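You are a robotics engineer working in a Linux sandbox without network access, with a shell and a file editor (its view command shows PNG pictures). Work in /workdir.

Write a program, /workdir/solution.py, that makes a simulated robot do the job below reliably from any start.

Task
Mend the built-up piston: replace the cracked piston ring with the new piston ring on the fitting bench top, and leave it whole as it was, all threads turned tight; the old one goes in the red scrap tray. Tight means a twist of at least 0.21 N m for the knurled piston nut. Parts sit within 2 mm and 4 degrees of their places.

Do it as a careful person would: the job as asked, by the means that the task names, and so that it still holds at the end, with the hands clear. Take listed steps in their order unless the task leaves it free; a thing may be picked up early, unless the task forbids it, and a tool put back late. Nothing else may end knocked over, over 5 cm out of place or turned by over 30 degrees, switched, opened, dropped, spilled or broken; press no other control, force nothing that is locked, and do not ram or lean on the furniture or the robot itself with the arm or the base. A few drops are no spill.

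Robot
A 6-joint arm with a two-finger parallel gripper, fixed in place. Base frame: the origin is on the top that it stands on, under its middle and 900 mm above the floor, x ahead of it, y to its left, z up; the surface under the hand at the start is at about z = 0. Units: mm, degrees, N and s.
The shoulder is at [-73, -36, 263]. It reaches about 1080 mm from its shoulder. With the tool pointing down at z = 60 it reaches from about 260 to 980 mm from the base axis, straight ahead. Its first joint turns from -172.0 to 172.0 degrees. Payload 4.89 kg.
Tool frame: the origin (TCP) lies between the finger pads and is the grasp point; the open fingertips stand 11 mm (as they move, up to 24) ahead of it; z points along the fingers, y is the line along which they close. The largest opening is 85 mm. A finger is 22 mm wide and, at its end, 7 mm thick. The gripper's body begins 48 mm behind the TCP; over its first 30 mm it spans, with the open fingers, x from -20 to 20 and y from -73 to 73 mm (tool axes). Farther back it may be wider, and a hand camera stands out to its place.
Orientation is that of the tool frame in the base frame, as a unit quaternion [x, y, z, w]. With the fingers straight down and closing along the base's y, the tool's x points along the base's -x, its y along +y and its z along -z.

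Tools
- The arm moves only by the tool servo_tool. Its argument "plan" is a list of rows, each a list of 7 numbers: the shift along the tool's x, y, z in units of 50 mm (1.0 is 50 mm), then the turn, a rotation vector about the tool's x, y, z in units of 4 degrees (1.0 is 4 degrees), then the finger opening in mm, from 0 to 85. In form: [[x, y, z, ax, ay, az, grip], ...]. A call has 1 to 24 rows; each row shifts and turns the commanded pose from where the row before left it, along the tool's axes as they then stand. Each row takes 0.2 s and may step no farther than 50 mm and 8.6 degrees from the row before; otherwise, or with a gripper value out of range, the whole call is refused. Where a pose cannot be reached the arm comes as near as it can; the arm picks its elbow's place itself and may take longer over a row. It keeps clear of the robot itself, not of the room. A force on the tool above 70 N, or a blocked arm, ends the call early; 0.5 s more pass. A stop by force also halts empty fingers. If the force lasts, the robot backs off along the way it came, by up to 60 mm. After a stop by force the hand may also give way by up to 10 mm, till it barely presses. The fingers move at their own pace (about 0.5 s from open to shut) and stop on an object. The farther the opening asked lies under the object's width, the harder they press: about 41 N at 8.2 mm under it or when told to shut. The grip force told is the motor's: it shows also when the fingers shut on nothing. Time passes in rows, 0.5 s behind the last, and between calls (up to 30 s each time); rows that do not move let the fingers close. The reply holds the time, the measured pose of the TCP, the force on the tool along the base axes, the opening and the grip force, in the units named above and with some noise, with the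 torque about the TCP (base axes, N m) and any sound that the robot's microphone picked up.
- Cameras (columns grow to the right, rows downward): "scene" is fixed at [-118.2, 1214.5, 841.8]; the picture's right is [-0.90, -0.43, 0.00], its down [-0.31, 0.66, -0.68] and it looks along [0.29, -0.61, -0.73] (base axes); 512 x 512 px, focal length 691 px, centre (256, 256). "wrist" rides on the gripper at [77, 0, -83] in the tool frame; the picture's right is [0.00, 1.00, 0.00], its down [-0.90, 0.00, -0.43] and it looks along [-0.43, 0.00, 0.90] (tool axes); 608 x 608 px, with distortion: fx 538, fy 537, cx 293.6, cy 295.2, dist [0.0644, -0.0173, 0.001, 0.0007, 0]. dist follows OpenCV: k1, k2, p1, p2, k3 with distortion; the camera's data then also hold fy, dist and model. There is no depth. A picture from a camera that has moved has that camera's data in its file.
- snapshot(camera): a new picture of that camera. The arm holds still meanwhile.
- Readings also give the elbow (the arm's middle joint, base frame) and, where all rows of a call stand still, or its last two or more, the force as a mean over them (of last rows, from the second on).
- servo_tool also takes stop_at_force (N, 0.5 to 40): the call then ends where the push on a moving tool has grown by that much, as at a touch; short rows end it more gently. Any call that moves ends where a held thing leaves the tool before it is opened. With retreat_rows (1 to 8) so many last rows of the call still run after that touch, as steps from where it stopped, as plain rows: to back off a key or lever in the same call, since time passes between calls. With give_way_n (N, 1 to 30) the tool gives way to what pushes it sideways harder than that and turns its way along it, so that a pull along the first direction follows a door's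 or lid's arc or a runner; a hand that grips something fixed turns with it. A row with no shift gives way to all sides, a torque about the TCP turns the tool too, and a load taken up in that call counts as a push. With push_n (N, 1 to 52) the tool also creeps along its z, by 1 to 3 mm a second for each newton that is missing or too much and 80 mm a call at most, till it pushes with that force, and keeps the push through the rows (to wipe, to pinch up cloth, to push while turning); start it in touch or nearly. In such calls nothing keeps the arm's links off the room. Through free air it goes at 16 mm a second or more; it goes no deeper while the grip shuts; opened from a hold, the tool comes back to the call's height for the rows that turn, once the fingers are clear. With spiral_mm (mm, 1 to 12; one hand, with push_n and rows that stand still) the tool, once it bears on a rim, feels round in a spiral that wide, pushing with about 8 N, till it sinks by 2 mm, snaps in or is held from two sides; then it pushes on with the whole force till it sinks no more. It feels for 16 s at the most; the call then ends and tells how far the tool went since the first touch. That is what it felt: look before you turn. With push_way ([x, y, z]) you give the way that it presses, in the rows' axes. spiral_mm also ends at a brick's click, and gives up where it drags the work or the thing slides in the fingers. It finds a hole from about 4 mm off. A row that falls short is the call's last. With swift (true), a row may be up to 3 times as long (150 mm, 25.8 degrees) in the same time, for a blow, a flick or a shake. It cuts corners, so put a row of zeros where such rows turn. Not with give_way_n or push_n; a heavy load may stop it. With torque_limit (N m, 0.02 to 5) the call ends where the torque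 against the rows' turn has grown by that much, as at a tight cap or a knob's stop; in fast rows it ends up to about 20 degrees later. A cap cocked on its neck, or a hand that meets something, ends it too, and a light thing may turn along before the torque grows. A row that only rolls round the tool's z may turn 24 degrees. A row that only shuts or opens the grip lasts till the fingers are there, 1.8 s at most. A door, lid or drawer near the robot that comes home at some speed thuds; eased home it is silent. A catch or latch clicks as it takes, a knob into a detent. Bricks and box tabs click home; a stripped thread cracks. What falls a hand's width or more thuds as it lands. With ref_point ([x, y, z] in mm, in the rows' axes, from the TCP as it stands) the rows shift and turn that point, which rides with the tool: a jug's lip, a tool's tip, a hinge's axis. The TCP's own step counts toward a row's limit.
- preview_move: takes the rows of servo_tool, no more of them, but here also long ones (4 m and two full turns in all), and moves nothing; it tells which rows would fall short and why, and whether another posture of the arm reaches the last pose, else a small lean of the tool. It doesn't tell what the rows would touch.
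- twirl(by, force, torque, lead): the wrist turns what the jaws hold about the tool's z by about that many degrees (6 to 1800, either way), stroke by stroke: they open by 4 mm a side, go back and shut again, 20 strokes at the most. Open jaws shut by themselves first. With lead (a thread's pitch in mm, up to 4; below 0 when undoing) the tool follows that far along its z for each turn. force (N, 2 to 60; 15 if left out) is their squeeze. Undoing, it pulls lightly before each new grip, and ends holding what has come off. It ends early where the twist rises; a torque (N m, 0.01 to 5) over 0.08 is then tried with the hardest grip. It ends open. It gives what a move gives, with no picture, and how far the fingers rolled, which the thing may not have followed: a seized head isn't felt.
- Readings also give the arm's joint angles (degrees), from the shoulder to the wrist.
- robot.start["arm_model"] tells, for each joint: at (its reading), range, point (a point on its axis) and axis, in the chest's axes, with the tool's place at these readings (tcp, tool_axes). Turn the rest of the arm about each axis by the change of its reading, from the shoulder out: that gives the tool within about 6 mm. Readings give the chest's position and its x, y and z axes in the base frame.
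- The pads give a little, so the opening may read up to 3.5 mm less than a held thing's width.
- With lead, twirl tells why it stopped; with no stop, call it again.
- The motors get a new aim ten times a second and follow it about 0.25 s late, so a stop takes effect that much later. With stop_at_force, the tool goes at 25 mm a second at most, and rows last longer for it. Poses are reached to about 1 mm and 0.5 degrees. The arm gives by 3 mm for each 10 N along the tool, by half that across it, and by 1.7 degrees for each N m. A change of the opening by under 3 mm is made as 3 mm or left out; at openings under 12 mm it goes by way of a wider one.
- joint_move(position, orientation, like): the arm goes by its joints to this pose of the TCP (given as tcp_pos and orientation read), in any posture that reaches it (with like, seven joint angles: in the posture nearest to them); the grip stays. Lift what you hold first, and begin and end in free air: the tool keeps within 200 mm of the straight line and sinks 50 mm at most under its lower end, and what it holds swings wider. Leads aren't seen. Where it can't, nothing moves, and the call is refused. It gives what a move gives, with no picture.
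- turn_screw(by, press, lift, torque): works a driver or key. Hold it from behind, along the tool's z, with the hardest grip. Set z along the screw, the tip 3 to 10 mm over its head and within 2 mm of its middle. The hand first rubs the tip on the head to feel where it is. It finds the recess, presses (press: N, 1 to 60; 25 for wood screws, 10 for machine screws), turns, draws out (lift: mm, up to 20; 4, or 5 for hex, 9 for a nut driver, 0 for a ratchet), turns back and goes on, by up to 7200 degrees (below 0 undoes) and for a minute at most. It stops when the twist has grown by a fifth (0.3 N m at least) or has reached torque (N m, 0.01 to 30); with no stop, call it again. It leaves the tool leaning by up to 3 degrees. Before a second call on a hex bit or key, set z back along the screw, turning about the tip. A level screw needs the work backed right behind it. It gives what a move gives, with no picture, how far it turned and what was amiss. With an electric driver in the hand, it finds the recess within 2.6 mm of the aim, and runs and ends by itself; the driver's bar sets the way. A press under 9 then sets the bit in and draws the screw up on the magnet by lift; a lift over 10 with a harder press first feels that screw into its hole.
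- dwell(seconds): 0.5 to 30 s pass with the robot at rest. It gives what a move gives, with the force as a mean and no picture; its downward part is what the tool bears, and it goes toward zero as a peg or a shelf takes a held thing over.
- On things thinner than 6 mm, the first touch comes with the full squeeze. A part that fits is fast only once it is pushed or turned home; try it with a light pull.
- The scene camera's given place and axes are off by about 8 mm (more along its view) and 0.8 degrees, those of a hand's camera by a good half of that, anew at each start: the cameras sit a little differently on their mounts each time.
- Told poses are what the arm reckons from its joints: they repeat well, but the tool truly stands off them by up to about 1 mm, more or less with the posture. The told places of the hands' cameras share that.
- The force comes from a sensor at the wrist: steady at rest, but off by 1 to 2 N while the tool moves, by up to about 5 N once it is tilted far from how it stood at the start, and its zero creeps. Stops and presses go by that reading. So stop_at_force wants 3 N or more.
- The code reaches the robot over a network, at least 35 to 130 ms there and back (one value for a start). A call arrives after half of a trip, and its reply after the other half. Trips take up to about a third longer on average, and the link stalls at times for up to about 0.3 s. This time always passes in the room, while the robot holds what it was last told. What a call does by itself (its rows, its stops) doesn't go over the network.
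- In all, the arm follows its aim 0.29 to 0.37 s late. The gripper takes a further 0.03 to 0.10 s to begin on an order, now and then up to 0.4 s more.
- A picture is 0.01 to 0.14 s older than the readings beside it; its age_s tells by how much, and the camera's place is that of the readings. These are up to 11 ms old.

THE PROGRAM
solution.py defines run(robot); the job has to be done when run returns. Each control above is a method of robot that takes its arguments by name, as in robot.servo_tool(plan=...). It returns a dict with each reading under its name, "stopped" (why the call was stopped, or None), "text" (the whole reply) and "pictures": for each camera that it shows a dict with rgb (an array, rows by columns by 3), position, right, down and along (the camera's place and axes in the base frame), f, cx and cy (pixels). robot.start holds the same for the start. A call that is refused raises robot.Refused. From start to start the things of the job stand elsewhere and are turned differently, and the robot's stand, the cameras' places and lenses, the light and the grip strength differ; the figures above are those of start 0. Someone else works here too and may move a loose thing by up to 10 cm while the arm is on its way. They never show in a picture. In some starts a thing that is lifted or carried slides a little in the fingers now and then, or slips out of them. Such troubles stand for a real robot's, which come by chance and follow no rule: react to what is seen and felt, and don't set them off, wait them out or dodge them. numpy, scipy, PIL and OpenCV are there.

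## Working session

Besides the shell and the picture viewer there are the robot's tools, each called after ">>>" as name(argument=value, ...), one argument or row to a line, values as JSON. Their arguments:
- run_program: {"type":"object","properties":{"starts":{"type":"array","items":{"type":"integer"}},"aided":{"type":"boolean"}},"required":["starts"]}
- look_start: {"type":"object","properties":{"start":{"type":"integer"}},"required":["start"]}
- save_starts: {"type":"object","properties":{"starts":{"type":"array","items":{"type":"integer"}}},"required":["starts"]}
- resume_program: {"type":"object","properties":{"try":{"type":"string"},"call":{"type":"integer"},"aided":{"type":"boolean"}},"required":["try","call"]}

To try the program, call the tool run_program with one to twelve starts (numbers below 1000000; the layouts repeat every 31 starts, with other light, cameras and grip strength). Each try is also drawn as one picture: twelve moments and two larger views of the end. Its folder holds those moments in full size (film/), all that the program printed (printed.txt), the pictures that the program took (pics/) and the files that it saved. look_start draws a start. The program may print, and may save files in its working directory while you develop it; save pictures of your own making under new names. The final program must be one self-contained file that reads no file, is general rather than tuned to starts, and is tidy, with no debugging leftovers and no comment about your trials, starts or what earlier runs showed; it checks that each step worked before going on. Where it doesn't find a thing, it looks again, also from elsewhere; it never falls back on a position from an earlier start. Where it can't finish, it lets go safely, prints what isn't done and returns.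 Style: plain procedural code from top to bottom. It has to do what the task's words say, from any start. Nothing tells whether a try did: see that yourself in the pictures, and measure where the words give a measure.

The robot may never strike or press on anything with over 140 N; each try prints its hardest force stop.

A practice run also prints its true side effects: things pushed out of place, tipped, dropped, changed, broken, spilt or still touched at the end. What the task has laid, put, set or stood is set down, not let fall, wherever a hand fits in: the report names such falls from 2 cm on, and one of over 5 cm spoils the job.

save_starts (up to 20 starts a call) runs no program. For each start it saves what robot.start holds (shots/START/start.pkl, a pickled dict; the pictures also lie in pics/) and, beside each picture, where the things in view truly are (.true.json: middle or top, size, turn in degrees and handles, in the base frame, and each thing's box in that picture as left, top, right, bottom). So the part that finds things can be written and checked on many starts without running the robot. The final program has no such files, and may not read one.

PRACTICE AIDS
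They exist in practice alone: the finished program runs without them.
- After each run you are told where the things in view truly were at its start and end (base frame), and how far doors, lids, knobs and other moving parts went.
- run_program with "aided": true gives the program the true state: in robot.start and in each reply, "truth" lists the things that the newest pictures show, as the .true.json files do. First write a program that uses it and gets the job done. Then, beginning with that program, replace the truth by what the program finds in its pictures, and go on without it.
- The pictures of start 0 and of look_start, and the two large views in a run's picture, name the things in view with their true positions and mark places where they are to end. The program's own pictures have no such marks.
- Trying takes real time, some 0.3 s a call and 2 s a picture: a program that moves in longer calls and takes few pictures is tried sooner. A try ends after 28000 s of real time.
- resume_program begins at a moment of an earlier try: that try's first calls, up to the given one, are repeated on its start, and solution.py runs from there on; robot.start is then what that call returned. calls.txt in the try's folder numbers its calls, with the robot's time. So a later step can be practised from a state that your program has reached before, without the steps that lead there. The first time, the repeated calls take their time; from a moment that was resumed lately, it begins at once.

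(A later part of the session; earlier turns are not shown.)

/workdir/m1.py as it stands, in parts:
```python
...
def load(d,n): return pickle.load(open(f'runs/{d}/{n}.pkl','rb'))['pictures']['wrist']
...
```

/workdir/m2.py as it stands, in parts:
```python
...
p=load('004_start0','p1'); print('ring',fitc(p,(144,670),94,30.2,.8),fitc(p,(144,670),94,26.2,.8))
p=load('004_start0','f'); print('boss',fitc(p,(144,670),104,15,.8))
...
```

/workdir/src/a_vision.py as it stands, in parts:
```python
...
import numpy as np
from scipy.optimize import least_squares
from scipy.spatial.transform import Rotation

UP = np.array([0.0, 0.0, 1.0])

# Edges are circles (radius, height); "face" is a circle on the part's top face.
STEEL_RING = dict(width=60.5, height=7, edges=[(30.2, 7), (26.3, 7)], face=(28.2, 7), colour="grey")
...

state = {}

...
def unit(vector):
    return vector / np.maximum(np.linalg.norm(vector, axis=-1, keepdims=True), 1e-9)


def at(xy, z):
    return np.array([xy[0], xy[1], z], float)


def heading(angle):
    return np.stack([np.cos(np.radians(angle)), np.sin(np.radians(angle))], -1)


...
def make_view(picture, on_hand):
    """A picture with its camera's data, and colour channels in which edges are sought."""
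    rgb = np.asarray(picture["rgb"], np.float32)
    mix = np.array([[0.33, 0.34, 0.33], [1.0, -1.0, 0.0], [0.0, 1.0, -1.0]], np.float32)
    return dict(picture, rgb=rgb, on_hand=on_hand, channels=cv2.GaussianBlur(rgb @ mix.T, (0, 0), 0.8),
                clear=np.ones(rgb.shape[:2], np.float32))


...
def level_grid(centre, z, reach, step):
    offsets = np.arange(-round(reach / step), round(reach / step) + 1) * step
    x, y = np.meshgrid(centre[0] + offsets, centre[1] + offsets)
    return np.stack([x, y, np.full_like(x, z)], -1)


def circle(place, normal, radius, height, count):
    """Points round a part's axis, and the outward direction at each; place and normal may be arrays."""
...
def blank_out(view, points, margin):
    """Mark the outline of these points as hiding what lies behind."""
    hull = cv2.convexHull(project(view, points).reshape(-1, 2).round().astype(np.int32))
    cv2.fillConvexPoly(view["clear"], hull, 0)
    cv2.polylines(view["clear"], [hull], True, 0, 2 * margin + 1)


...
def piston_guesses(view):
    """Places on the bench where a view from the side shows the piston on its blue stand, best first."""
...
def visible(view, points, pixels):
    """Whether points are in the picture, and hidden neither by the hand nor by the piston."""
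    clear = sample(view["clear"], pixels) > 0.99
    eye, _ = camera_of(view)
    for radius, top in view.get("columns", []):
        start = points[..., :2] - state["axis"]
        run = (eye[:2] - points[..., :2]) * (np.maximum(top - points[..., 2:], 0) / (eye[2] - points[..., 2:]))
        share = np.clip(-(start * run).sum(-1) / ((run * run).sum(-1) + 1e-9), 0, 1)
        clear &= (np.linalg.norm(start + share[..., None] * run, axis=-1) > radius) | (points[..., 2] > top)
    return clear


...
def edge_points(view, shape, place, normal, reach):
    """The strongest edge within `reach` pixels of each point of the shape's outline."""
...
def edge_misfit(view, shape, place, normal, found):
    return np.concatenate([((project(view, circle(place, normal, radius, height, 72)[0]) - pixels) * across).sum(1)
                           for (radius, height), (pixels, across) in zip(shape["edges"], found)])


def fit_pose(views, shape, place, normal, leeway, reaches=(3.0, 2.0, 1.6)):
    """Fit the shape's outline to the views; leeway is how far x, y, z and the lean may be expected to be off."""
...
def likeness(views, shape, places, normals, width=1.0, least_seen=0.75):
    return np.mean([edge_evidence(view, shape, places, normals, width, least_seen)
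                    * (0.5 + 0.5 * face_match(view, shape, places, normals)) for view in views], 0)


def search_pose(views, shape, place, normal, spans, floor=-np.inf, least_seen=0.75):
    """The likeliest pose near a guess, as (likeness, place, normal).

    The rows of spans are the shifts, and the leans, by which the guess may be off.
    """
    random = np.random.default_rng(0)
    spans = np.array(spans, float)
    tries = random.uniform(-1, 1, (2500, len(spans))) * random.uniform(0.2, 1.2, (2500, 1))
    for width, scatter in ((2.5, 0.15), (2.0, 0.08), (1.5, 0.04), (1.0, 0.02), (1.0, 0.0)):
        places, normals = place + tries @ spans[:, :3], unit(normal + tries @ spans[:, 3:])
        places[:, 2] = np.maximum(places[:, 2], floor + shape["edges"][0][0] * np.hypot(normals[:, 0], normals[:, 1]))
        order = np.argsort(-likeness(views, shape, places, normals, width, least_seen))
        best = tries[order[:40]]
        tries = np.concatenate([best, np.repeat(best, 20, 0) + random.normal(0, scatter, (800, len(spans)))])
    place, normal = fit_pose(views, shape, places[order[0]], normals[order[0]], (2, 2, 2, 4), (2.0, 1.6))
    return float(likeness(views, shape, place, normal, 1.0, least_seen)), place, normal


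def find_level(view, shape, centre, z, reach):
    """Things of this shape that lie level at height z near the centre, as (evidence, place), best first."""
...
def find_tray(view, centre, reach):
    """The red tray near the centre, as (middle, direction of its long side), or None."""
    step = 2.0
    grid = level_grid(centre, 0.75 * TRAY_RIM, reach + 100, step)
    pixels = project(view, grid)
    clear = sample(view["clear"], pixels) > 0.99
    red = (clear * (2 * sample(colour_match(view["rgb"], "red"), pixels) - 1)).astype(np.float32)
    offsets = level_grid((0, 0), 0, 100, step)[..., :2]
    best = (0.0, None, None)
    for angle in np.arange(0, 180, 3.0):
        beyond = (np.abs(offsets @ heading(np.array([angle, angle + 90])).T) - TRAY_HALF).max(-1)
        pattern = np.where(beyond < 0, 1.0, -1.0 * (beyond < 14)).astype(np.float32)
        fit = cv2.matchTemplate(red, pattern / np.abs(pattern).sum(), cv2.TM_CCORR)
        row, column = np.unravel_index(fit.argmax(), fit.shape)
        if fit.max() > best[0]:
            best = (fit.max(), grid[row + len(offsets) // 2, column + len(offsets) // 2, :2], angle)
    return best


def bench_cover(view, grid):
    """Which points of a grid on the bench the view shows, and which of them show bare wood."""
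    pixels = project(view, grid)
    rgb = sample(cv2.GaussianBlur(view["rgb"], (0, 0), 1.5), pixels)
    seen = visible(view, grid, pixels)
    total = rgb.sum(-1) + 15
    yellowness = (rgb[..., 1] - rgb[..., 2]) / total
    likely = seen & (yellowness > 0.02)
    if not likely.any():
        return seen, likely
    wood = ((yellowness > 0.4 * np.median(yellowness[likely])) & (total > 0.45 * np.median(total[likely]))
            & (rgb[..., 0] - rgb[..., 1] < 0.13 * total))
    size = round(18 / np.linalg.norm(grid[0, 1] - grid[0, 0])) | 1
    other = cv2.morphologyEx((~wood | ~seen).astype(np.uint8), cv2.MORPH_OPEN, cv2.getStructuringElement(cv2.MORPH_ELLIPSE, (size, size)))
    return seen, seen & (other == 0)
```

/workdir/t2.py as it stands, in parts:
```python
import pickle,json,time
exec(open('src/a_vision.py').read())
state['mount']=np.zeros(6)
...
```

```bash
cd /workdir && cut -c1-230 runs/008_start0/printed.txt | head -50; python3 - <<'E'
import json,pickle,numpy as np
for s in range(20):
    T=json.load(open(f'shots/{s}/pics/000_scene.true.json'))['things']
    d=pickle.load(open(f'shots/{s}/start.pkl','rb'))
    nut=np.array([t for t in T if 'nut' in t['name']][0]['centre'][:2])
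    ring=[t for t in T if t['name']=='piston ring' and t['centre'][2]<9]
    tr=[t for t in T if t['name']=='scrap tray']
    f=lambda p:int(np.hypot(p[0]-60,p[1]))
    print(s,'start',d['tcp_pos'],'j',d['joint angles'][0],d['joint angles'][-1],'piston',nut,f(nut),'ring',ring and (ring[0]['centre'][:2],f(ring[0]['centre'])),'tray',tr and (tr[0]['top'][:2],f(tr[0]['top'])))
E
```

```text
t: 628.1  tcp_pos: [143.1, 670.1, 129.8]  contact_force: [0.5, -0.3, -0.4]  wrist_torque: [0.04, 0.08, 0.03]  gripper_width: 40.6 j7 70.3
t: 629.8  tcp_pos: [143.1, 670.1, 129.9]  contact_force: [1.2, 0.8, 0.1]  mean force: [0.7, -0.5, 0.35]  wrist_torque: [0.2, 0.05, 0.09]  gripper_width: 26.9 j7 70.2
t: 630.7  tcp_pos: [143.2, 670.1, 129.9]  contact_force: [0.8, -0.5, -0.9]  wrist_torque: [0.15, 0.11, -0.32]  gripper_width: 26.9 j7 68.8
    > knurled piston nut [144.0, 670.0, 110.0] -106.0 0 [104.0, 117.0]
t: 631.8  tcp_pos: [143.2, 670.1, 129.8]  contact_force: [0.3, -0.5, -0.4]  wrist_torque: [-0.06, 0.03, -0.42]  gripper_width: 26.9 j7 67.3
    > knurled piston nut [144.0, 670.0, 110.0] -106.0 0 [104.0, 117.0]
t: 632.8  tcp_pos: [143.3, 670.1, 129.8]  contact_force: [0.2, -0.8, 0.0]  wrist_torque: [0.02, 0.06, -0.6]  gripper_width: 27.2 j7 65.3
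    > knurled piston nut [144.0, 670.0, 110.0] -106.0 0 [104.0, 117.0]
t: 633.9  tcp_pos: [143.4, 670.2, 129.8]  contact_force: [0.6, 0.2, -0.2]  wrist_torque: [-0.08, 0.04, -0.5]  gripper_width: 27.2 j7 63.3
    > knurled piston nut [144.0, 670.0, 110.0] -105.0 0 [104.0, 117.0]
t: 634.9  tcp_pos: [143.5, 670.2, 129.7]  contact_force: [0.1, 0.0, 0.0]  wrist_torque: [-0.03, -0.01, -0.47]  gripper_width: 27.5 j7 61.2
    > knurled piston nut [144.0, 670.0, 110.0] -105.0 0 [104.0, 117.0]
t: 636.5  tcp_pos: [143.0, 670.0, 129.7]  contact_force: [-0.3, -0.3, -0.3]  wrist_torque: [-0.05, -0.07, -0.28]  gripper_width: 28.2 j7 52.8
    > knurled piston nut [144.0, 670.0, 110.0] -105.0 0 [104.0, 117.0]
t: 638.2  tcp_pos: [143.1, 670.0, 129.6]  contact_force: [0.2, -0.1, -0.5]  wrist_torque: [0.14, 0.04, -0.14]  gripper_width: 27.5 j7 44.5
    > knurled piston nut [144.0, 670.0, 110.0] -105.0 0 [104.0, 117.0]
t: 639.8  tcp_pos: [143.2, 670.0, 129.6]  contact_force: [-0.1, -0.7, -0.3]  wrist_torque: [0.12, 0.02, 0.06]  gripper_width: 27.2 j7 36.4
    > knurled piston nut [144.0, 670.0, 110.0] -104.0 0 [104.0, 117.0]
t: 641.5  tcp_pos: [143.3, 670.0, 129.6]  contact_force: [0.5, -0.3, -0.4]  wrist_torque: [0.1, 0.13, -0.51]  gripper_width: 26.9 j7 29.3
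    > knurled piston nut [144.0, 670.0, 110.0] -104.0 0 [104.0, 117.0]
t: 643.1  tcp_pos: [143.3, 670.0, 129.6]  contact_force: [-0.9, 0.1, 0.0]  wrist_torque: [-0.02, -0.32, -0.18]  gripper_width: 26.9 j7 20.7
    > knurled piston nut [144.0, 670.0, 110.0] -96.0 0 [104.0, 117.0]
t: 644.4  tcp_pos: [143.3, 670.0, 129.5]  contact_force: [0.3, -1.4, -0.1]  wrist_torque: [0.14, 0.02, 0.29]  gripper_width: 26.2 j7 23.6
    > knurled piston nut [144.0, 670.0, 110.0] -97.0 0 [104.0, 117.0]
t: 645.6  tcp_pos: [143.3, 670.0, 129.5]  contact_force: [0.3, -1.2, -0.1]  wrist_torque: [0.04, 0.07, 0.42]  gripper_width: 26.9 j7 27.4
    > knurled piston nut [144.0, 670.0, 110.0] -99.0 0 [104.0, 117.0]
t: 647.0  tcp_pos: [143.2, 670.0, 129.5]  contact_force: [0.7, -1.0, -0.7]  wrist_torque: [0.11, 0.09, 0.59]  gripper_width: 26.9 j7 31.1
    > knurled piston nut [144.0, 670.0, 110.0] -101.0 0 [104.0, 117.0]
t: 648.2  tcp_pos: [143.1, 670.0, 129.5]  contact_force: [-0.4, -0.6, -0.2]  wrist_torque: [-0.06, -0.14, 0.59]  gripper_width: 27.2 j7 35.0
    > knurled piston nut [144.0, 670.0, 110.0] -103.0 0 [104.0, 117.0]
t: 649.6  tcp_pos: [143.1, 669.9, 129.4]  contact_force: [0.4, -0.7, -0.7]  wrist_torque: [0.11, 0.06, 0.49]  gripper_width: 27.5 j7 39.2
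    > knurled piston nut [144.0, 670.0, 110.0] -103.0 0 [104.0, 117.0]
t: 650.8  tcp_pos: [143.0, 669.9, 129.4]  contact_force: [0.0, 1.0, -0.4]  wrist_torque: [0.03, -0.06, 0.44]  gripper_width: 28.2 j7 43.5
    > knurled piston nut [144.0, 670.0, 110.0] -103.0 0 [104.0, 117.0]
t: 652.1  tcp_pos: [143.0, 670.0, 129.3]  contact_force: [0.5, -0.3, -0.3]  wrist_torque: [0.05, 0.03, 0.35]  gripper_width: 28.2 j7 47.6
    > knurled piston nut [144.0, 670.0, 110.0] -103.0 0 [104.0, 117.0]
t: 653.3  tcp_pos: [142.9, 670.0, 129.4]  contact_force: [0.8, -0.4, 0.0]  wrist_torque: [0.08, 0.14, 0.27]  gripper_width: 28.2 j7 51.5
    > knurled piston nut [144.0, 670.0, 110.0] -103.0 0 [104.0, 117.0]
t: 654.6  tcp_pos: [142.8, 670.0, 129.4]  contact_force: [0.1, 0.2, -0.4]  wrist_torque: [0.0, 0.02, 0.2]  gripper_width: 27.5 j7 55.9
    > knurled piston nut [144.0, 670.0, 110.0] -104.0 0 [104.0, 117.0]
t: 655.9  tcp_pos: [142.8, 670.0, 129.4]  contact_force: [0.6, -0.6, -0.2]  wrist_torque: [0.1, 0.09, 0.12]  gripper_width: 27.5 j7 59.9
    > knurled piston nut [144.0, 670.0, 110.0] -104.0 0 [104.0, 117.0]
t: 657.1  tcp_pos: [142.7, 670.1, 129.4]  contact_force: [0.4, -0.1, -0.6]  wrist_torque: [0.15, 0.03, 0.05]  gripper_width: 26.9 j7 64.2
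    > knurled piston nut [144.0, 670.0, 110.0] -104.0 0 [104.0, 117.0]
t: 658.4  tcp_pos: [142.7, 670.1, 129.4]  contact_force: [-0.1, -0.7, -0.4]  wrist_torque: [0.23, -0.02, 0.32]  gripper_width: 26.9 j7 67.6
    > knurled piston nut [144.0, 670.0, 110.0] -104.0 0 [104.0, 117.0]
t: 659.6  tcp_pos: [142.5, 670.3, 129.5]  contact_force: [0.8, 0.1, -0.3]  wrist_torque: [-0.09, 0.14, 0.61]  gripper_width: 27.2 j7 71.1
    > knurled piston nut [144.0, 670.0, 110.0] -104.0 0 [104.0, 117.0]
t: 660.9  tcp_pos: [142.4, 670.4, 129.5]  contact_force: [-1.8, -1.8, -0.6]  wrist_torque: [0.07, 0.09, 0.5]  gripper_width: 27.5 j7 75.5
    > knurled piston nut [144.0, 670.0, 110.0] -104.0 0 [104.0, 117.0]
0 start [-190.1, 415.6, 325.4] j 105.0 104.9 piston [144. 670.] 675 ring ([36.0, 708.0], 708) tray ([204.0, 914.0], 925)
1 start [150.7, 562.7, 373.7] j 67.2 67.2 piston [ 94. 570.] 571 ring ([74.0, 366.0], 366) tray ([154.0, 784.0], 789)
2 start [517.0, 173.6, 371.1] j 4.9 4.9 piston [ 670. -144.] 626 ring ([572.0, -45.0], 513) tray ([865.0, -214.0], 832)
3 start [527.9, -137.7, 344.5] j -32.3 -32.3 piston [ 620. -144.] 578 ring ([645.0, -238.0], 631) tray ([802.0, -249.0], 782)
4 start [132.6, 412.5, 383.6] j 61.3 61.3 piston [144. 621.] 626 ring ([257.0, 612.0], 642) tray ([227.0, 767.0], 784)
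5 start [-214.4, 322.9, 324.1] j 111.9 111.9 piston [ 94. 570.] 571 ring ([193.0, 460.0], 478) tray ([16.0, 733.0], 734)
6 start [597.5, -13.3, 373.7] j -16.0 -16.0 piston [574. 303.] 596 ring ([429.0, 266.0], 454) tray []
7 start [-209.5, 396.2, 315.6] j 107.9 107.7 piston [ 94. 570.] 571 ring ([205.0, 408.0], 433) tray ([157.0, 736.0], 742)
8 start [-17.1, 582.5, 327.6] j 84.4 84.4 piston [ 94. 670.] 670 ring ([133.0, 557.0], 561) tray ([31.0, 849.0], 849)
9 start [181.4, 477.6, 394.5] j 59.9 60.0 piston [144. 570.] 576 ring ([244.0, 554.0], 583) tray ([100.0, 793.0], 794)
10 start [-206.0, 392.0, 312.3] j 107.6 107.6 piston [ 94. 720.] 720 ring ([197.0, 676.0], 689) tray ([-2.0, 890.0], 892)
11 start [474.0, -17.3, 343.3] j -21.4 -21.4 piston [574. 303.] 596 ring ([526.0, 81.0], 472) tray ([759.0, 454.0], 833)
12 start [-132.6, 543.3, 303.6] j 96.1 96.0 piston [ 94. 670.] 670 ring ([6.0, 714.0], 716) tray ([148.0, 858.0], 862)
13 start [-145.8, 598.8, 305.8] j 96.7 96.7 piston [144. 570.] 576 ring ([1.0, 448.0], 451) tray ([101.0, 709.0], 710)
14 start [459.3, 159.7, 314.8] j 3.6 3.7 piston [611. 407.] 685 ring ([485.0, 202.0], 470) tray ([817.0, 462.0], 886)
15 start [474.2, -22.8, 385.1] j -22.3 -22.1 piston [539. 267.] 548 ring ([371.0, 304.0], 434) tray ([701.0, 305.0], 709)
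16 start [330.2, 385.7, 307.7] j 38.5 38.6 piston [646. 372.] 694 ring ([426.0, 344.0], 502) tray ([753.0, 548.0], 883)
17 start [586.0, 8.0, 352.0] j -14.0 -14.1 piston [645. 373.] 693 ring ([489.0, 413.0], 595) tray []
18 start [289.3, -458.2, 371.3] j -78.6 -78.6 piston [ 520. -144.] 482 ring ([643.0, -216.0], 621) tray []
19 start [535.3, 109.8, 311.4] j -3.0 -2.9 piston [611. 407.] 685 ring ([670.0, 302.0], 680) tray []
```

```bash
cd /workdir && python3 - <<'E'
s=open('src/a_vision.py').read()
s=s.replace('''from scipy.optimize import least_squares
''','''from scipy.optimize import least_squares
from scipy.spatial import cKDTree
''')
a=s.index('# Edges are circles'); b=s.index('state = {}')
s=s[:a]+'''# Edges are circles (radius, height), and "face" is a circle on the part's top face. "seat" is the
# part's height on the piston; the fingertips stay "margin" above its underside.
RING = dict(width=60.3, height=7, margin=1.6, edges=[(30.2, 7), (26.3, 7)], face=(28.2, 7), colour="grey")
PARTS = {
    "nut": dict(width=27.5, height=13, margin=2.5, seat=104, edges=[(13.5, 13), (5.9, 13)], face=(9.7, 13),
                colour="brass"),
    "follower": dict(width=60, height=10, margin=2.0, seat=94, edges=[(29.7, 8), (14.9, 10), (5.65, 10)],
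                     face=(22, 8), colour="grey"),
    "sound ring": dict(RING, seat=87),
    "spacer": dict(width=59, height=10, margin=2.5, seat=77, edges=[(29.4, 10), (26.5, 10)], face=(28, 10),
                   colour="bronze"),
    "cracked ring": dict(RING, seat=70, colour="brown"),
    "new ring": dict(RING, seat=70),
}
WHOLE_PISTON = dict(edges=[(29.7, 102), (13.5, 117)], face=(22, 102), colour="grey")
HUB_TOP, STUD_TOP, THREAD_START, PITCH = 94.0, 119.0, 113.2, 1.5
PISTON_COLUMNS = [(31, 69), (25, HUB_TOP), (5, STUD_TOP)]
TRAY_HALF, TRAY_RIM, TRAY_FLOOR = np.array([65.0, 55.0]), 26.0, 4.0
TIGHT = 0.32

FIRST_JOINT = np.array([60.0, 0.0])
HAND_BOXES = [((-21, -74, -80), (21, 74, -35)), ((-46, -46, -250), (46, 46, -76)), ((0, -45, -150), (105, 45, -62))]
TRAVEL, OVERVIEW = 155.0, 290.0

'''+s[b:]
s=s.replace('''    for radius, top in view.get("columns", []):''','''    for radius, top in PISTON_COLUMNS if "axis" in state else []:''')
s=s.replace('''as (middle, direction of its long side), or None."""''','''as (fit, middle, direction of its long side)."""''')
s=s.replace("best = (0.0, None, None)","best = (0.0, centre, 0.0)")
s=s.replace('''    likely = seen & (yellowness > 0.02)
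''','''    likely = seen & (yellowness > 0.02) & (np.linalg.norm(grid - grid.mean((0, 1)), axis=-1) < 160)
''')
open('src/a_vision.py','w').write(s)
E
cat > src/b_motion.py <<'E'


# ---------------------------------------------------------------- moving the hand

class Slipped(Exception):
    """The held part has left the fingers."""


class Stuck(Exception):
    """The job cannot go on."""


def finger_reach(opening):
    """How far the fingertips stand ahead of the TCP."""
    return np.sqrt(57.5 ** 2 - (opening / 2 - 5.5) ** 2) - 32.8


def tilt_of(normal):
    return np.degrees(np.arccos(np.clip(normal[2], -1, 1)))


def hand_axes(yaw, normal=UP):
    """Tool axes with the fingers pointing against the normal and the camera looking towards yaw."""
    side = unit(np.cross(normal, at(heading(yaw), 0)))
    return np.stack([np.cross(normal, side), side, -normal], -1)


def rest_yaw(place):
    """The yaw at which the wrist is in the middle of its range."""
    x, y = place[:2] - FIRST_JOINT
    return np.degrees(np.arctan2(y, x) - np.arcsin(min(133 / np.hypot(x, y), 1)))


def reach_left(place, normal):
    """How much farther the arm could stretch with the hand in this pose."""
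    wrist = place + 242 * normal
    outward = np.sqrt(max(np.sum((wrist[:2] - FIRST_JOINT) ** 2) - 133 ** 2, 0)) - 100
    return 817 - np.hypot(outward, wrist[2] - 263)


def tool_pose():
    reading = state["reading"]
    return np.array(reading["tcp_pos"], float), Rotation.from_quat(reading["orientation"]).as_matrix()


def measured_pose():
    """The hand's pose in one array: place, yaw and normal."""
    place, axes = tool_pose()
    joints = state["reading"]["joint angles"]
    rough = joints[0] - joints[-1]
    yaw = rough + (np.degrees(np.arctan2(-axes[0, 1], axes[1, 1])) - rough + 180) % 360 - 180
    return np.array([*place, yaw, *-axes[:, 2]])


def take_reading(reply, aim=None):
    """Keep a reply, follow the pose that the arm is aiming at, and notice the loss of a held part."""
    state["reading"] = reply
    pose = measured_pose()
    if aim is None or reply["stopped"] or np.linalg.norm(pose[:3] - aim[:3]) > 2.5:
        aim = pose
    state["aim"] = aim + 0.3 * (pose - aim)
    name = state["held"]
    if name and ("left the tool" in (reply["stopped"] or "") or not grips(name)):
        state["where"][name], state["held"] = held_pose()[0], None
        raise Slipped(name)
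    return reply["stopped"]


def grips(name):
    reading = state["reading"]
    return abs(reading["gripper_width"] - PARTS[name]["width"]) < 3.5 and reading["gripper_force"] > 5


def held_pose():
    place, axes = tool_pose()
    offset, normal = state["hold"]
    return place + axes @ offset, axes @ normal


def move(robot, place, yaw, normal=UP, pace=35.0, turn=8.0, **options):
    """Go straight to a pose, by `pace` and `turn` a row; tells whether nothing stopped the hand."""
    goal = np.array([*place, yaw, *normal])
    while True:
        way = goal - state["aim"]
        count = int(max(np.linalg.norm(way[:3]) / pace, (abs(way[3]) + 60 * np.linalg.norm(way[4:])) / turn)) + 1
        poses = state["aim"] + np.arange(min(count, 24) + 1)[:, None] / count * way
        axes = [hand_axes(pose[3], unit(pose[4:])) for pose in poses]
        plan = [[*(before.T @ way[:3] / count / 50).tolist(),
                 *(Rotation.from_matrix(before.T @ after).as_rotvec(degrees=True) / 4).tolist(), state["opening"]]
                for before, after in zip(axes, axes[1:])]
        if take_reading(robot.servo_tool(plan=plan, **options), poses[-1]):
            return False
        if count <= 24:
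            return True
        if np.linalg.norm(state["aim"][:3] - poses[-1][:3]) > 20:
            return False


def set_fingers(robot, opening):
    state["opening"] = float(np.clip(opening, 0, 85))
    take_reading(robot.servo_tool(plan=[[0, 0, 0, 0, 0, 0, state["opening"]]] * 2), state["aim"])


def rise(robot, z=TRAVEL):
    """Draw the hand back along its fingers, and up to this height."""
    aim = state["aim"]
    if aim[2] < z - 5:
        normal = unit(aim[4:])
        move(robot, aim[:3] + (z - aim[2]) / normal[2] * normal, aim[3], normal, pace=20)


def go_over(robot, xy, z=TRAVEL, yaw=None, **options):
    """Travel above the work to a place, with the hand leaning outward as far as the reach needs."""
    rise(robot, min(z, TRAVEL))
    place, outward = at(xy, z), at(heading(rest_yaw(xy)), 0)
    normal = next((normal for normal in unit(UP - np.arange(0, 0.8, 0.02)[:, None] * outward)
                   if reach_left(place, normal) > 25), None)
    if normal is None:
        return False
    return move(robot, place, rest_yaw(xy) if yaw is None else yaw, normal, **options)


def look(robot):
    """A view from the hand's camera, with the fingers masked out."""
    view = make_view(robot.snapshot(camera="wrist")["pictures"]["wrist"], True)
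    place, axes = tool_pose()
    half = state["reading"]["gripper_width"] / 2
    tip = finger_reach(2 * half)
    outline = [(11, half + 0.5, tip), (11, half + 7, tip), (11, half + 0.5, -30), (13, half + 22, tip - 22),
               (19, half + 50, -30)]
    for side in (-1, 1):
        corners = np.array([(end * x, side * y, z) for x, y, z in outline for end in (-1, 1)])
        blank_out(view, place + corners @ axes.T, 2)
    return view


def past_held_part(view):
    """The view with the held part masked out too."""
    view = dict(view, clear=view["clear"].copy())
    if state["held"]:
        part = PARTS[state["held"]]
        blank_out(view, np.concatenate([circle(*held_pose(), part["width"] / 2, height, 24)[0]
                                        for height in (0, part["height"])]), 8)
    return view


# ---------------------------------------------------------------- the survey

def calibrate(views, axis):
    """Fit the mount of the hand's camera, and the piston's axis, to views of the whole piston."""
    leeway = np.array([4, 4, 4, 0.5, 0.5, 0.5])

    def misfit(guess, weigh):
        state["mount"] = guess[:6]
        return np.concatenate([weigh(edge_misfit(view, WHOLE_PISTON, at(guess[6:], 0), UP, view["edges"]))
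                               for view in views] + [1.5 * guess[:6] / leeway])

    guess = np.concatenate([state["mount"], axis])
    for weigh, reach in ((np.asarray, 2.5), (robust, 2.0), (robust, 1.6)):
        guess = least_squares(misfit, guess, args=(weigh,)).x
        state["mount"] = guess[:6]
        for view in views:
            place, _ = fit_pose([view], WHOLE_PISTON, at(guess[6:], 0), UP, (2, 2, 2, 0.01), (reach + 1.5, reach))
            view["edges"] = edge_points(view, WHOLE_PISTON, place, UP, reach)
    return guess[6:]


def sight_piston(robot, guess, reach):
    """A view from the hand, and the whole piston's place in it, or None."""
    view = look(robot)
    for score, place in find_level(view, WHOLE_PISTON, guess, 0, reach)[:2]:
        score, place, _ = search_pose([view], WHOLE_PISTON, place, UP, np.diag([3, 3, 6, 0, 0, 0])[:3], upright=True)
        if score > 0.45:
            view["edges"] = edge_points(view, WHOLE_PISTON, place, UP, 2.5)
            return view, place[:2]
    return view, None


def find_piston(robot):
    """Bring the hand over the piston and return the piston's rough place."""
    start = state["aim"]
    scene = robot.start["pictures"]["scene"]
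    for bearing in (0, -20, 20, -40, 40):
        lookout = FIRST_JOINT + 580 * heading(rest_yaw(start) + 13 + bearing)
        for guess in piston_guesses(make_view(scene, False)) + [lookout]:
            options = dict(stop_at_force=15) if guess is lookout else {}
            if go_over(robot, guess, OVERVIEW, state["aim"][3], **options):
                go_over(robot, guess, OVERVIEW, **options)
            _, place = sight_piston(robot, guess, 160)
            if place is not None:
                return place
        scene = robot.snapshot(camera="scene")["pictures"]["scene"]
    raise Stuck("the piston was not found")


def survey(robot):
    """Measure the piston from all round, map the bench, and make out the new ring and the tray."""
    axis = find_piston(robot)
    rest, views, overviews = rest_yaw(axis), [], []
    for aside, z, roll in ((0, OVERVIEW, 0), (0, OVERVIEW, -120), (0, 190, -120), (0, 190, 120), (0, OVERVIEW, 120),
                           (60, 190, 0), (-60, 190, 0), (0, TRAVEL, 0), (0, 135, 0)):
        go_over(robot, axis + aside * heading(rest + 90), z, rest + roll)
        view, place = sight_piston(robot, axis, 16)
        if z == OVERVIEW:
            overviews.append(view)
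        if place is not None:
            views.append(view)
            axis = calibrate(views, place if len(views) == 1 else axis)
    if len(views) < 6:
        raise Stuck("the piston could not be measured")
    state["axis"] = axis
    state["where"] = {name: at(axis, part["seat"]) for name, part in PARTS.items() if name != "new ring"}

    trays = [find_tray(view, axis, 340) for view in overviews]
    _, middle, angle = max(trays, key=lambda tray: tray[0])
    state["tray"] = middle, angle
    grid = level_grid(axis, 0, 400, 4.0)
    bare = np.any([bench_cover(view, grid)[1] for view in overviews], 0)
    state["clutter"] = grid[~bare & (beyond_tray(grid) > 20)][:, :2]
    rings = [ring for view in overviews for ring in find_level(view, RING, axis, 0, 300)]
    state["where"]["new ring"] = max(rings, key=lambda ring: ring[0])[1]
    locate(robot, "new ring")
    locate_tray(robot)


def beyond_tray(places):
    """How far places lie outside the tray's rim; below zero they are inside it."""
    middle, angle = state["tray"]
    return (np.abs((places[..., :2] - middle) @ heading(np.array([angle, angle + 90])).T) - TRAY_HALF).max(-1)


def lookouts(robot, place):
    """Yield views from above, each with the middle of what it shows: of this place, then of all round the piston."""
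    rest = rest_yaw(state["axis"])
    if go_over(robot, place[:2] - 50 * heading(rest_yaw(place)), 260):
        yield past_held_part(look(robot)), place[:2]
    for roll in (0, -80, -155, 80, 155):
        go_over(robot, state["axis"], OVERVIEW, rest + roll)
        yield past_held_part(look(robot)), state["axis"] + 170 * heading(rest + roll)


def locate_tray(robot):
    def confirm(guess):
        for _ in range(3):
            if not go_over(robot, guess, 200):
                return False
            fit, middle, angle = find_tray(past_held_part(look(robot)), guess, 130)
            if fit > 0.5 and np.linalg.norm(middle - guess) < 30:
                state["tray"] = middle, angle
                return True
            if fit < 0.2:
                return False
            guess = middle
        return False

    if confirm(state["tray"][0]):
        return
    for view, centre in lookouts(robot, state["tray"][0]):
        fit, middle, _ = find_tray(view, centre, 220)
        if fit > 0.3 and confirm(middle):
            return
    raise Stuck("the scrap tray was not found")


# ---------------------------------------------------------------- finding a part

def on_piston(place):
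    return np.linalg.norm(place[:2] - state["axis"]) < 32 and place[2] > 60


def is_another(name, place):
    return any(np.linalg.norm(place - other) < 9 for key, other in state["where"].items()
               if key != name and not on_piston(other))


def level_on_piston(view, name):
    """The part's likeliest pose round the hub or stud, as (likeness, place, normal)."""
    part = PARTS[name]
    lift = 5.0 if name == "nut" else 0.5
    return search_pose([view], part, at(state["axis"], part["seat"] + lift - 0.5), UP,
                       np.diag([0.8, 0.8, lift, 0, 0, 0])[:3], least_seen=0.5, upright=True)


def level_on_bench(view, name, guess):
    """The part's likeliest pose flat on the bench or in the tray, as (likeness, place, normal)."""
    floor = TRAY_FLOOR if beyond_tray(guess) < 0 else 0
    things = [thing for thing in find_level(view, PARTS[name], guess, floor, 25) if not is_another(name, thing[1])]
    return (*things[0], UP) if things else (0.0, guess, UP)


def examine(robot, name, guess, thorough):
    """Look at a place from close by; the part's pose if it is there, else None."""
    part, high = PARTS[name], on_piston(guess)
    xy = state["axis"] if high else guess[:2]
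    away = np.degrees(np.arctan2(*(state["axis"] - xy)[::-1]))
    near = not high and np.linalg.norm(state["axis"] - xy) < 100
    roll = np.clip((away - rest_yaw(xy) + 180) % 360 - 180, -120, 120) if near else 0
    if not go_over(robot, xy, TRAVEL + 15 * high, rest_yaw(xy) + roll):
        return None
    views = [look(robot)]
    score, place, normal = level_on_piston(views[0], name) if high else level_on_bench(views[0], name, guess)
    if score > (0.55 if thorough else 0.5):
        return place, normal
    if not thorough:
        return None
    for turn in (-45, 45):
        go_over(robot, xy, TRAVEL + 15 * high, rest_yaw(xy) + roll + turn)
        views.append(look(robot))
    if high:
        middle, spans, floor = at(xy, (part["seat"] + STUD_TOP) / 2), [22, 22, (STUD_TOP - part["seat"]) / 2, 0.5, 0.5], -np.inf
    else:
        middle, spans, floor = at(xy, 8), [14, 14, 10, 0.5, 0.5], 0
    score, place, normal = search_pose(views, part, middle, UP, np.diag(spans + [0])[:5], floor, 0.6)
    return (place, normal) if score > 0.5 and not is_another(name, place) else None


def guesses_for(robot, name):
    """Yield places where a part may be, each with whether it may lie askew there."""
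    last = state["where"][name]
    if on_piston(last) or last[2] < 30:
        yield last, False
    tried = []
    for count, (view, centre) in enumerate(lookouts(robot, last)):
        things = [(score, place) for score, place in find_level(view, PARTS[name], centre, 0, 200)
                  if score > 0.25 and not is_another(name, place) and np.linalg.norm(place[:2] - state["axis"]) < 400]
        if count == 0 and np.linalg.norm(last[:2] - state["axis"]) < 90:
            things.append((0.5, at(state["axis"], HUB_TOP)))
        for _, place in sorted(things, key=lambda thing: -thing[0])[:3]:
            if all(np.linalg.norm(place - other) > 8 for other in tried):
                tried.append(place)
                yield place, True


def locate(robot, name):
    """Find a part, beginning where it was last, and return its place and normal."""
    for guess, thorough in guesses_for(robot, name):
        pose = examine(robot, name, guess, thorough)
        if pose:
            state["where"][name] = pose[0]
            return pose
    raise Stuck(f"the {name} was not found")


# ---------------------------------------------------------------- handling parts

def obstacles(name):
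    """Points on the bench from which the fingers and this part have to keep away."""
    grid = level_grid(state["tray"][0], 0, 90, 3.0)
    points = [state["clutter"], grid[abs(beyond_tray(grid) + 1) < 2][:, :2]]
    points += [circle(place, UP, PARTS[other]["width"] / 2, 0, 36)[0][:, :2]
               for other, place in state["where"].items() if other != name and not on_piston(place)]
    return cKDTree(np.concatenate(points))


def best_approach(name, place, normal, leans):
    """The yaw and the hand's normal that leave the most room round a part, with the least leaning."""
    part, tree = PARTS[name], obstacles(name)
    piston = np.concatenate([circle(at(state["axis"], 0), UP, radius, z, 24)[0]
                             for radius, z in ((31, 60), (31, 80), (31, 104), (14, STUD_TOP))])
    tips = np.array([(x, side * (part["width"] / 2 + 11), 0) for x in (-9, 0, 9) for side in (-1, 1)])
    options = []
    for roll in np.arange(-160, 161, 8.0):
        yaw = rest_yaw(place) + roll
        for lean in leans:
            hand = Rotation.from_rotvec(lean * hand_axes(yaw, normal)[:, 1], degrees=True).apply(normal)
            axes, tcp = hand_axes(yaw, hand), place + 22 * hand
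            local = (piston - tcp) @ axes
            body = min(np.linalg.norm(local - np.clip(local, low, high), axis=1).min() for low, high in HAND_BOXES)
            fingers = tree.query((place + tips @ axes.T)[:, :2])[0].min()
            if on_piston(place):
                body, fingers = 15, 15 - 40 * abs(axes[2, 1])
            score = (6 * min(body, 12) + 0.3 * min(body, 30) + 4 * min(fingers, 9) + 0.6 * min(fingers, 22)
                     + 3 * min(reach_left(tcp + 30 * UP, hand), 25) - 0.05 * abs(roll) - abs(lean)
                     - 60 * abs(axes[2, 1]))
            options.append((score, yaw, hand))
    return max(options, key=lambda option: option[0])[1:]


def measure_hold(robot):
    """See how the part sits in the fingers; returns the view, and whether the part was made out."""
    view, (tcp, axes) = look(robot), tool_pose()
    place, normal = held_pose()
    spans = np.zeros((4, 6))
    spans[:3, :3], spans[3, 3:] = (axes * [6, 1, 4]).T, 0.35 * axes[:, 0]
    score, place, normal = search_pose([view], PARTS[state["held"]], place, normal, spans)
    if score > 0.42:
        state["hold"] = axes.T @ (place - tcp), axes.T @ normal
    return view, score > 0.42


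def note_hold(name, place, normal):
    tcp, axes = tool_pose()
    state["held"], state["hold"] = name, (axes.T @ (place - tcp) * [1, 0, 1], axes.T @ normal)


def let_go(robot, room=12):
    state["held"] = None
    set_fingers(robot, state["reading"]["gripper_width"] + room)


def reach_for(robot, name, place, normal):
    """Bring the open fingers round a part; tells whether they got there without a touch."""
    part = PARTS[name]
    yaw, hand = best_approach(name, place, normal, (0, -8, 8, -16, 16, -24, 24, -32, 32))
    slant = np.linalg.norm(np.cross(hand, normal))
    tcp = place + (part["margin"] + 11 * slant) * normal + finger_reach(part["width"]) * hand
    state["opening"] = part["width"] + 15
    above = tcp + (max(TRAVEL, tcp[2] + 20) - tcp[2]) / hand[2] * hand
    rise(robot)
    move(robot, above, yaw, hand)
    if not on_piston(place):
        move(robot, tcp + 30 * hand, yaw, hand, pace=20)
    move(robot, tcp + 4 * hand, yaw, hand, pace=5, stop_at_force=6)
    return not state["reading"]["stopped"] and move(robot, tcp, yaw, hand, pace=2, stop_at_force=6)


def pick_up(robot, name, place, normal):
    """Take a part and lift it clear; tells whether it is in the hand."""
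    if not reach_for(robot, name, place, normal):
        return False
    if name == "nut" and on_piston(place) and tilt_of(normal) < 5:
        if not unscrew(robot):
            return False
    else:
        set_fingers(robot, PARTS[name]["width"] - 12)
        if not grips(name):
            set_fingers(robot, PARTS[name]["width"] + 15)
            return False
        note_hold(name, place, normal)
    aim = state["aim"]
    clear = STUD_TOP + 8 - held_pose()[0][2] if on_piston(place) else 10
    if not move(robot, aim[:3] + max(clear, 5) * UP, aim[3], unit(aim[4:]), pace=5, stop_at_force=18):
        let_go(robot)
        return False
    rise(robot)
    return True


def carry(robot, place, yaw, normal=UP, **options):
    """Move so that the held part comes to this place with this normal."""
    offset, held_normal = state["hold"]
    levelling = Rotation.align_vectors([[0, 0, -1]], [held_normal])[0].as_matrix()
    hand = -(hand_axes(yaw, normal) @ levelling)[:, 2]
    return move(robot, place - hand_axes(yaw, hand) @ offset, yaw, hand, **options)


def set_down(robot, place):
    """Lower the held part until the bench or tray bears it, and let go; tells whether that was done."""
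    name = state["held"]
    yaw, normal = best_approach(name, place, UP, (0, -4, 4, -8, 8, -12, 12, -16, 16))
    place = place + PARTS[name]["width"] / 2 * np.hypot(*normal[:2]) * UP
    go_over(robot, place, yaw=yaw)
    carry(robot, place + 32 * UP, yaw, normal, pace=20)
    for depth, pace in ((-6, 5), (4, 2), (12, 2)):
        if not carry(robot, place - depth * UP, yaw, normal, pace=pace, stop_at_force=4):
            break
    if not state["reading"]["stopped"] or held_pose()[0][2] > place[2] + 4.5:
        rise(robot)
        return False
    state["where"][name] = at(held_pose()[0], 0)
    let_go(robot, 10)
    rise(robot)
    return True


def free_spot(name):
    """A place on the bare bench near the piston with room round it."""
    spots = level_grid(state["axis"], 0, 250, 6.0).reshape(-1, 3)
    room = obstacles(name).query(spots[:, :2])[0]
    distance = np.linalg.norm(spots[:, :2] - state["axis"], axis=1)
    stretch = np.linalg.norm(spots[:, :2] - FIRST_JOINT, axis=1)
    usable = (room > 45) & (distance > 135) & (stretch > 350) & (stretch < 860) & (beyond_tray(spots) > 0)
    if not usable.any():
        raise Stuck(f"there is no room on the bench for the {name}")
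    return spots[usable][(np.minimum(room, 85) - 0.3 * distance)[usable].argmax()]


def put_on_bench(robot):
    name = state["held"]
    for _ in range(5):
        spot = free_spot(name)
        go_over(robot, spot)
        view = past_held_part(measure_hold(robot)[0])
        grid = level_grid(spot, 0, 100, 4.0)
        seen, bare = bench_cover(view, grid)
        taken = (seen & ~bare)[np.linalg.norm(grid - spot, axis=-1) < 45].mean() > 0.1
        taken |= any(score > 0.5 for score, _ in find_level(view, RING, spot, 0, 70))
        if not taken and set_down(robot, spot):
            return
        state["clutter"] = np.concatenate([state["clutter"], circle(spot, UP, 25, 0, 12)[0][:, :2]])
    raise Stuck(f"the {name} could not be set down")


def put_in_tray(robot):
    for _ in range(3):
        locate_tray(robot)
        measure_hold(robot)
        if set_down(robot, at(state["tray"][0], TRAY_FLOOR)):
            return
    raise Stuck("the cracked ring could not be set down in the tray")


def put_on_piston(robot):
    """Lower the held part over the stud and hub onto its seat; one that sits badly in the hand goes back to the bench."""
    name, axis = state["held"], state["axis"]
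    seat = THREAD_START if name == "nut" else PARTS[name]["seat"]
    entry = STUD_TOP if name in ("nut", "follower") else HUB_TOP
    yaw = rest_yaw(axis)
    for shift in [(0, 0), (0, 0), *(1.1 * heading(yaw + np.array([0, 180, 90, 270])))]:
        go_over(robot, axis)
        if not measure_hold(robot)[1] or tilt_of(-state["hold"][1]) > 8:
            break
        xy = axis + shift
        if not carry(robot, at(xy, entry + 3), yaw, pace=4, stop_at_force=5):
            continue
        xy = xy + 0.7 * (xy - held_pose()[0][:2])
        for _ in range(3):
            carry(robot, at(xy, seat - 4), yaw, pace=2, stop_at_force=5)
            height = held_pose()[0][2]
            if height < seat + 1.5 or height > entry - 1.5:
                break
        if height < seat + 2:
            state["where"][name] = at(axis, seat)
            let_go(robot)
            return
    put_on_bench(robot)


def bring(robot, name, arrived, put):
    """Take a part from wherever it is and put it, until it is seen to have arrived."""
    for _ in range(9):
        place, normal = locate(robot, name)
        if arrived(robot, name, place, normal):
            return
        try:
            if pick_up(robot, name, place, normal):
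                put(robot)
        except Slipped:
            print(f"The {name} slipped out of the fingers; looking for it.")
        state["opening"] = max(state["opening"], PARTS[name]["width"] + 10)
        rise(robot)
        state["opening"] = 85.0
    raise Stuck(f"the {name} could not be brought to its place")


def lies_on_bench(robot, name, place, normal):
    return place[2] < 3 and tilt_of(normal) < 4 and beyond_tray(place) > 0


def lies_in_tray(robot, name, place, normal):
    if place[2] > TRAY_FLOOR + 4:
        return False
    locate_tray(robot)
    return beyond_tray(place) < -20


def is_seated(robot, name, place, normal):
    highest = THREAD_START if name == "nut" else PARTS[name]["seat"]
    return (np.linalg.norm(place[:2] - state["axis"]) < 1.9 and tilt_of(normal) < 3.5
            and PARTS[name]["seat"] - 2 < place[2] < highest + 1.8)


# ---------------------------------------------------------------- the nut

def meet_nut(robot):
    """Look how high the nut stands on the stud and put the open fingers round it; returns that height."""
    nut, axis, yaw = PARTS["nut"], state["axis"], state["aim"][3]
    score, place, _ = level_on_piston(look(robot), "nut")
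    if score < 0.4:
        return None
    state["opening"] = nut["width"] + 14
    tcp = at(axis, place[2] + nut["margin"] + finger_reach(nut["width"]))
    return place[2] if move(robot, tcp, yaw, pace=3, stop_at_force=6) else None


def unscrew(robot):
    """Turn the nut off the stud; tells whether it is in the hand."""
    for _ in range(10):
        height = meet_nut(robot)
        if height is None:
            return False
        if height < PARTS["nut"]["seat"] + 1:
            stop = take_reading(robot.twirl(by=-450, force=30, lead=-PITCH, torque=1.0))
        else:
            stop = take_reading(robot.twirl(by=-1800, force=20, lead=-PITCH))
        if stop and "come off" in stop and grips("nut"):
            state["opening"] = PARTS["nut"]["width"] - 12
            depth = PARTS["nut"]["margin"] + finger_reach(PARTS["nut"]["width"])
            note_hold("nut", tool_pose()[0] - depth * UP, UP)
            return True
        set_fingers(robot, PARTS["nut"]["width"] + 14)
    raise Stuck("the nut does not come off")


def turn_wrist(robot, by, turn, **options):
    """Roll the hand clockwise as seen from above; tells whether nothing stopped it."""
    aim = state["aim"]
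    return move(robot, aim[:3], aim[3] - by, unit(aim[4:]), turn=turn, **options)


def start_thread(robot):
    """Turn the loose nut under a light push; tells whether it then holds against a light pull."""
    set_fingers(robot, PARTS["nut"]["width"] + 14)
    turn_wrist(robot, state["aim"][3] - rest_yaw(state["axis"]) - 150, 8)
    if meet_nut(robot) is None:
        return False
    set_fingers(robot, PARTS["nut"]["width"] - 12)
    for _ in range(3):
        if take_reading(robot.servo_tool(plan=[[0, 0, 0, 0, 0, 2.5, state["opening"]]] * 10, push_n=4, torque_limit=0.2)):
            break
    aim = state["aim"]
    holds = not move(robot, aim[:3] + 4.5 * UP, aim[3], unit(aim[4:]), pace=1, stop_at_force=5)
    if not holds:
        move(robot, aim[:3] - UP, aim[3], unit(aim[4:]), pace=1, stop_at_force=4)
    set_fingers(robot, PARTS["nut"]["width"] + 14)
    return holds


def tighten(robot):
    """Give the nut a slow turn with the hardest grip; returns the twist that it bore."""
    turn_wrist(robot, state["aim"][3] - rest_yaw(state["axis"]) - 40, 8)
    if meet_nut(robot) is None:
        return 0.0
    slack = state["reading"]["wrist_torque"][2]
    set_fingers(robot, 0)
    twist = 0.0
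    for _ in range(45):
        turn_wrist(robot, 2 if twist > 0.12 else 3, 1.5)
        twist = state["reading"]["wrist_torque"][2] - slack
        if twist > TIGHT:
            break
    set_fingers(robot, PARTS["nut"]["width"] + 14)
    return twist


def screw_on(robot):
    """Fit the nut, run it down the stud and tighten it."""
    seat = PARTS["nut"]["seat"]
    for _ in range(3):
        bring(robot, "nut", is_seated, put_on_piston)
        if not reach_for(robot, "nut", at(state["axis"], state["where"]["nut"][2]), UP):
            continue
        for _ in range(9):
            height = meet_nut(robot)
            if height is None:
                break
            if height > THREAD_START - 1.5 and not start_thread(robot):
                continue
            if height > seat + 1 and not take_reading(robot.twirl(by=1800, force=20, lead=PITCH)):
                set_fingers(robot, PARTS["nut"]["width"] + 14)
                continue
            set_fingers(robot, PARTS["nut"]["width"] + 14)
            twist = tighten(robot)
            if twist > TIGHT and (meet_nut(robot) or np.inf) < seat + 1.2:
                return twist
    raise Stuck("the nut could not be tightened on its seat")


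# ---------------------------------------------------------------- the job

def withdraw(robot):
    """Set down what is still held, and take the open hand up and away from the work."""
    try:
        if state["held"]:
            put_on_bench(robot)
    except (Slipped, Stuck):
        if state["held"]:
            aim = state["aim"]
            move(robot, at(aim, 10), aim[3], unit(aim[4:]), pace=5, stop_at_force=4)
    let_go(robot)
    rise(robot, 250)


def run(robot):
    state.clear()
    state.update(mount=np.zeros(6), held=None, opening=85.0)
    take_reading(robot.start)
    steps = [("find the piston, the new ring and the tray", survey, ())]
    steps += [(f"take off the {name}", bring, (name, lies_on_bench, put_on_bench))
              for name in ("nut", "follower", "sound ring", "spacer")]
    steps += [("put the cracked ring in the tray", bring, ("cracked ring", lies_in_tray, put_in_tray))]
    steps += [(f"fit the {name}", bring, (name, is_seated, put_on_piston))
              for name in ("new ring", "spacer", "sound ring", "follower")]
    steps += [("fit and tighten the nut", screw_on, ())]
    try:
        while steps:
            _, step, arguments = steps[0]
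            step(robot, *arguments)
            steps.pop(0)
        print("The piston is mended and its nut is tight.")
    except (Stuck, robot.Refused) as trouble:
        print(f"Stopped: {trouble}. Not done: {'; '.join(step[0] for step in steps)}.")
    withdraw(robot)
E
python3 - <<'E'
s=open('/workdir/src/a_vision.py').read()
s=s.replace('''def search_pose(views, shape, place, normal, spans, floor=-np.inf, least_seen=0.75):''','''def search_pose(views, shape, place, normal, spans, floor=-np.inf, least_seen=0.75, upright=False):''')
s=s.replace('''(2, 2, 2, 4), (2.0, 1.6))
    return float(likeness(views''','''(2, 2, 2, 0.01 if upright else 4), (2.0, 1.6))
    return float(likeness(views''')
open('/workdir/src/a_vision.py','w').write(s)
E
cat > src/c_debug.py <<'E'


# ---------------------------------------------------------------- DEV ONLY
import pickle, time, traceback
np.set_printoptions(precision=2, suppress=True, linewidth=220)
_dev = dict(n=0, calls=0, depth=0, truth=[])


def _fmt(x):
    if isinstance(x, dict): return '{}'
    if isinstance(x, (float, np.floating)): return '%.2f' % x
    if isinstance(x, np.ndarray): return str(x.round(2)) if x.size < 10 else 'arr'
    if isinstance(x, (tuple, list)): return '(' + ', '.join(_fmt(y) for y in x[:4]) + ')'
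    if callable(x) or isinstance(x, _Robot): return ''
    return str(x)


def _trace(name, enter=False, args=True):
    f = globals()[name]
    def g(*a, **k):
        head = name + '(' + (' '.join(_fmt(x) for x in a if _fmt(x) not in ('', '{}', '({})')) if args else '') + ')'
        if enter: print('  ' * _dev['depth'] + '>', head, 't=%.0f call=%d' % (state['reading']['t'], _dev['calls']))
        _dev['depth'] += 1
        try: r = f(*a, **k)
        finally: _dev['depth'] -= 1
        extra = ''
        if name == 'measure_hold' and state['held']: extra = 'hold ' + _fmt(state['hold']) + ' tilt %.1f' % tilt_of(-state['hold'][1])
        if name == 'calibrate': extra = 'mount ' + _fmt(state['mount'])
        if not enter or r is not None: print('  ' * _dev['depth'] + ' ', head, '->', _fmt(r), extra, '#%d' % (_dev['n'] - 1))
        return r
    globals()[name] = g


for _n in ('bring', 'survey', 'screw_on', 'pick_up', 'put_on_bench', 'put_on_piston', 'put_in_tray', 'start_thread', 'tighten', 'withdraw'): _trace(_n, True)
for _n in ('search_pose', 'calibrate'): _trace(_n, args=False)
for _n in ('find_tray', 'level_on_bench', 'examine', 'best_approach', 'measure_hold', 'meet_nut', 'free_spot', 'set_down', 'find_piston'): _trace(_n)


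class _Robot:
    def __init__(self, robot):
        self.robot, self.start, self.Refused = robot, robot.start, robot.Refused

    def __getattr__(self, name):
        def call(**k):
            r = getattr(self.robot, name)(**k)
            _dev['calls'] += 1
            if name == 'snapshot':
                keep = {key: (value if key != 'reading' else {a: b for a, b in value.items() if a not in ('pictures', 'arm_model')}) for key, value in state.items() if key != 'clutter'}
                pic = dict(list(r['pictures'].values())[0]); pic.pop('rgb')
                pickle.dump(dict(pic=pic, state=keep, truth=r.get('truth'), call=_dev['calls']), open('s%03d.pkl' % _dev['n'], 'wb'))
                if 'clutter' in state: np.save('clutter.npy', state['clutter'])
                _dev['n'] += 1
            elif r['stopped'] or name == 'twirl' or 'push_n' in k or state['opening'] == 0:
                held = held_pose()[0] if state['held'] else None
                state_before = state['reading']; state['reading'] = r
                held = held_pose()[0] if state['held'] else None
                state['reading'] = state_before
                print('  ' * _dev['depth'] + '   .', name, {a: b for a, b in k.items() if a != 'plan'}, 't', r['t'], r['tcp_pos'], 'part', _fmt(held), 'F', r['contact_force'], 'Tz', r['wrist_torque'][2], 'w', r['gripper_width'], r['gripper_force'], 'j7', r['joint angles'][-1], (r['stopped'] or '')[:70], [l for l in r['text'].split('\n') if 'sound' in l or 'hear' in l or 'rolled' in l])
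            return r
        return call


_run = run
def run(robot):
    try: _run(_Robot(robot))
    except Exception: traceback.print_exc(file=__import__('sys').stdout)
    print('END t', state['reading']['t'], 'calls', _dev['calls'], 'pics', _dev['n'], 'cpu', time.process_time())
E
cat > build.sh <<'E'
#!/bin/sh
cd /workdir
if [ "$1" = final ]; then cat src/a_vision.py src/b_motion.py > solution.py; else cat src/a_vision.py src/b_motion.py src/c_debug.py > solution.py; fi
python3 -m py_compile solution.py && wc -l solution.py
E
chmod +x build.sh && ./build.sh && python3 -m pyflakes solution.py 2>&1 | head; ls runs/005_start0/pics | head -5
```

```text
1090 solution.py
python3.13: No module named pyflakes
099_wrist.json
099_wrist.png
101_wrist.json
101_wrist.png
107_wrist.json
```

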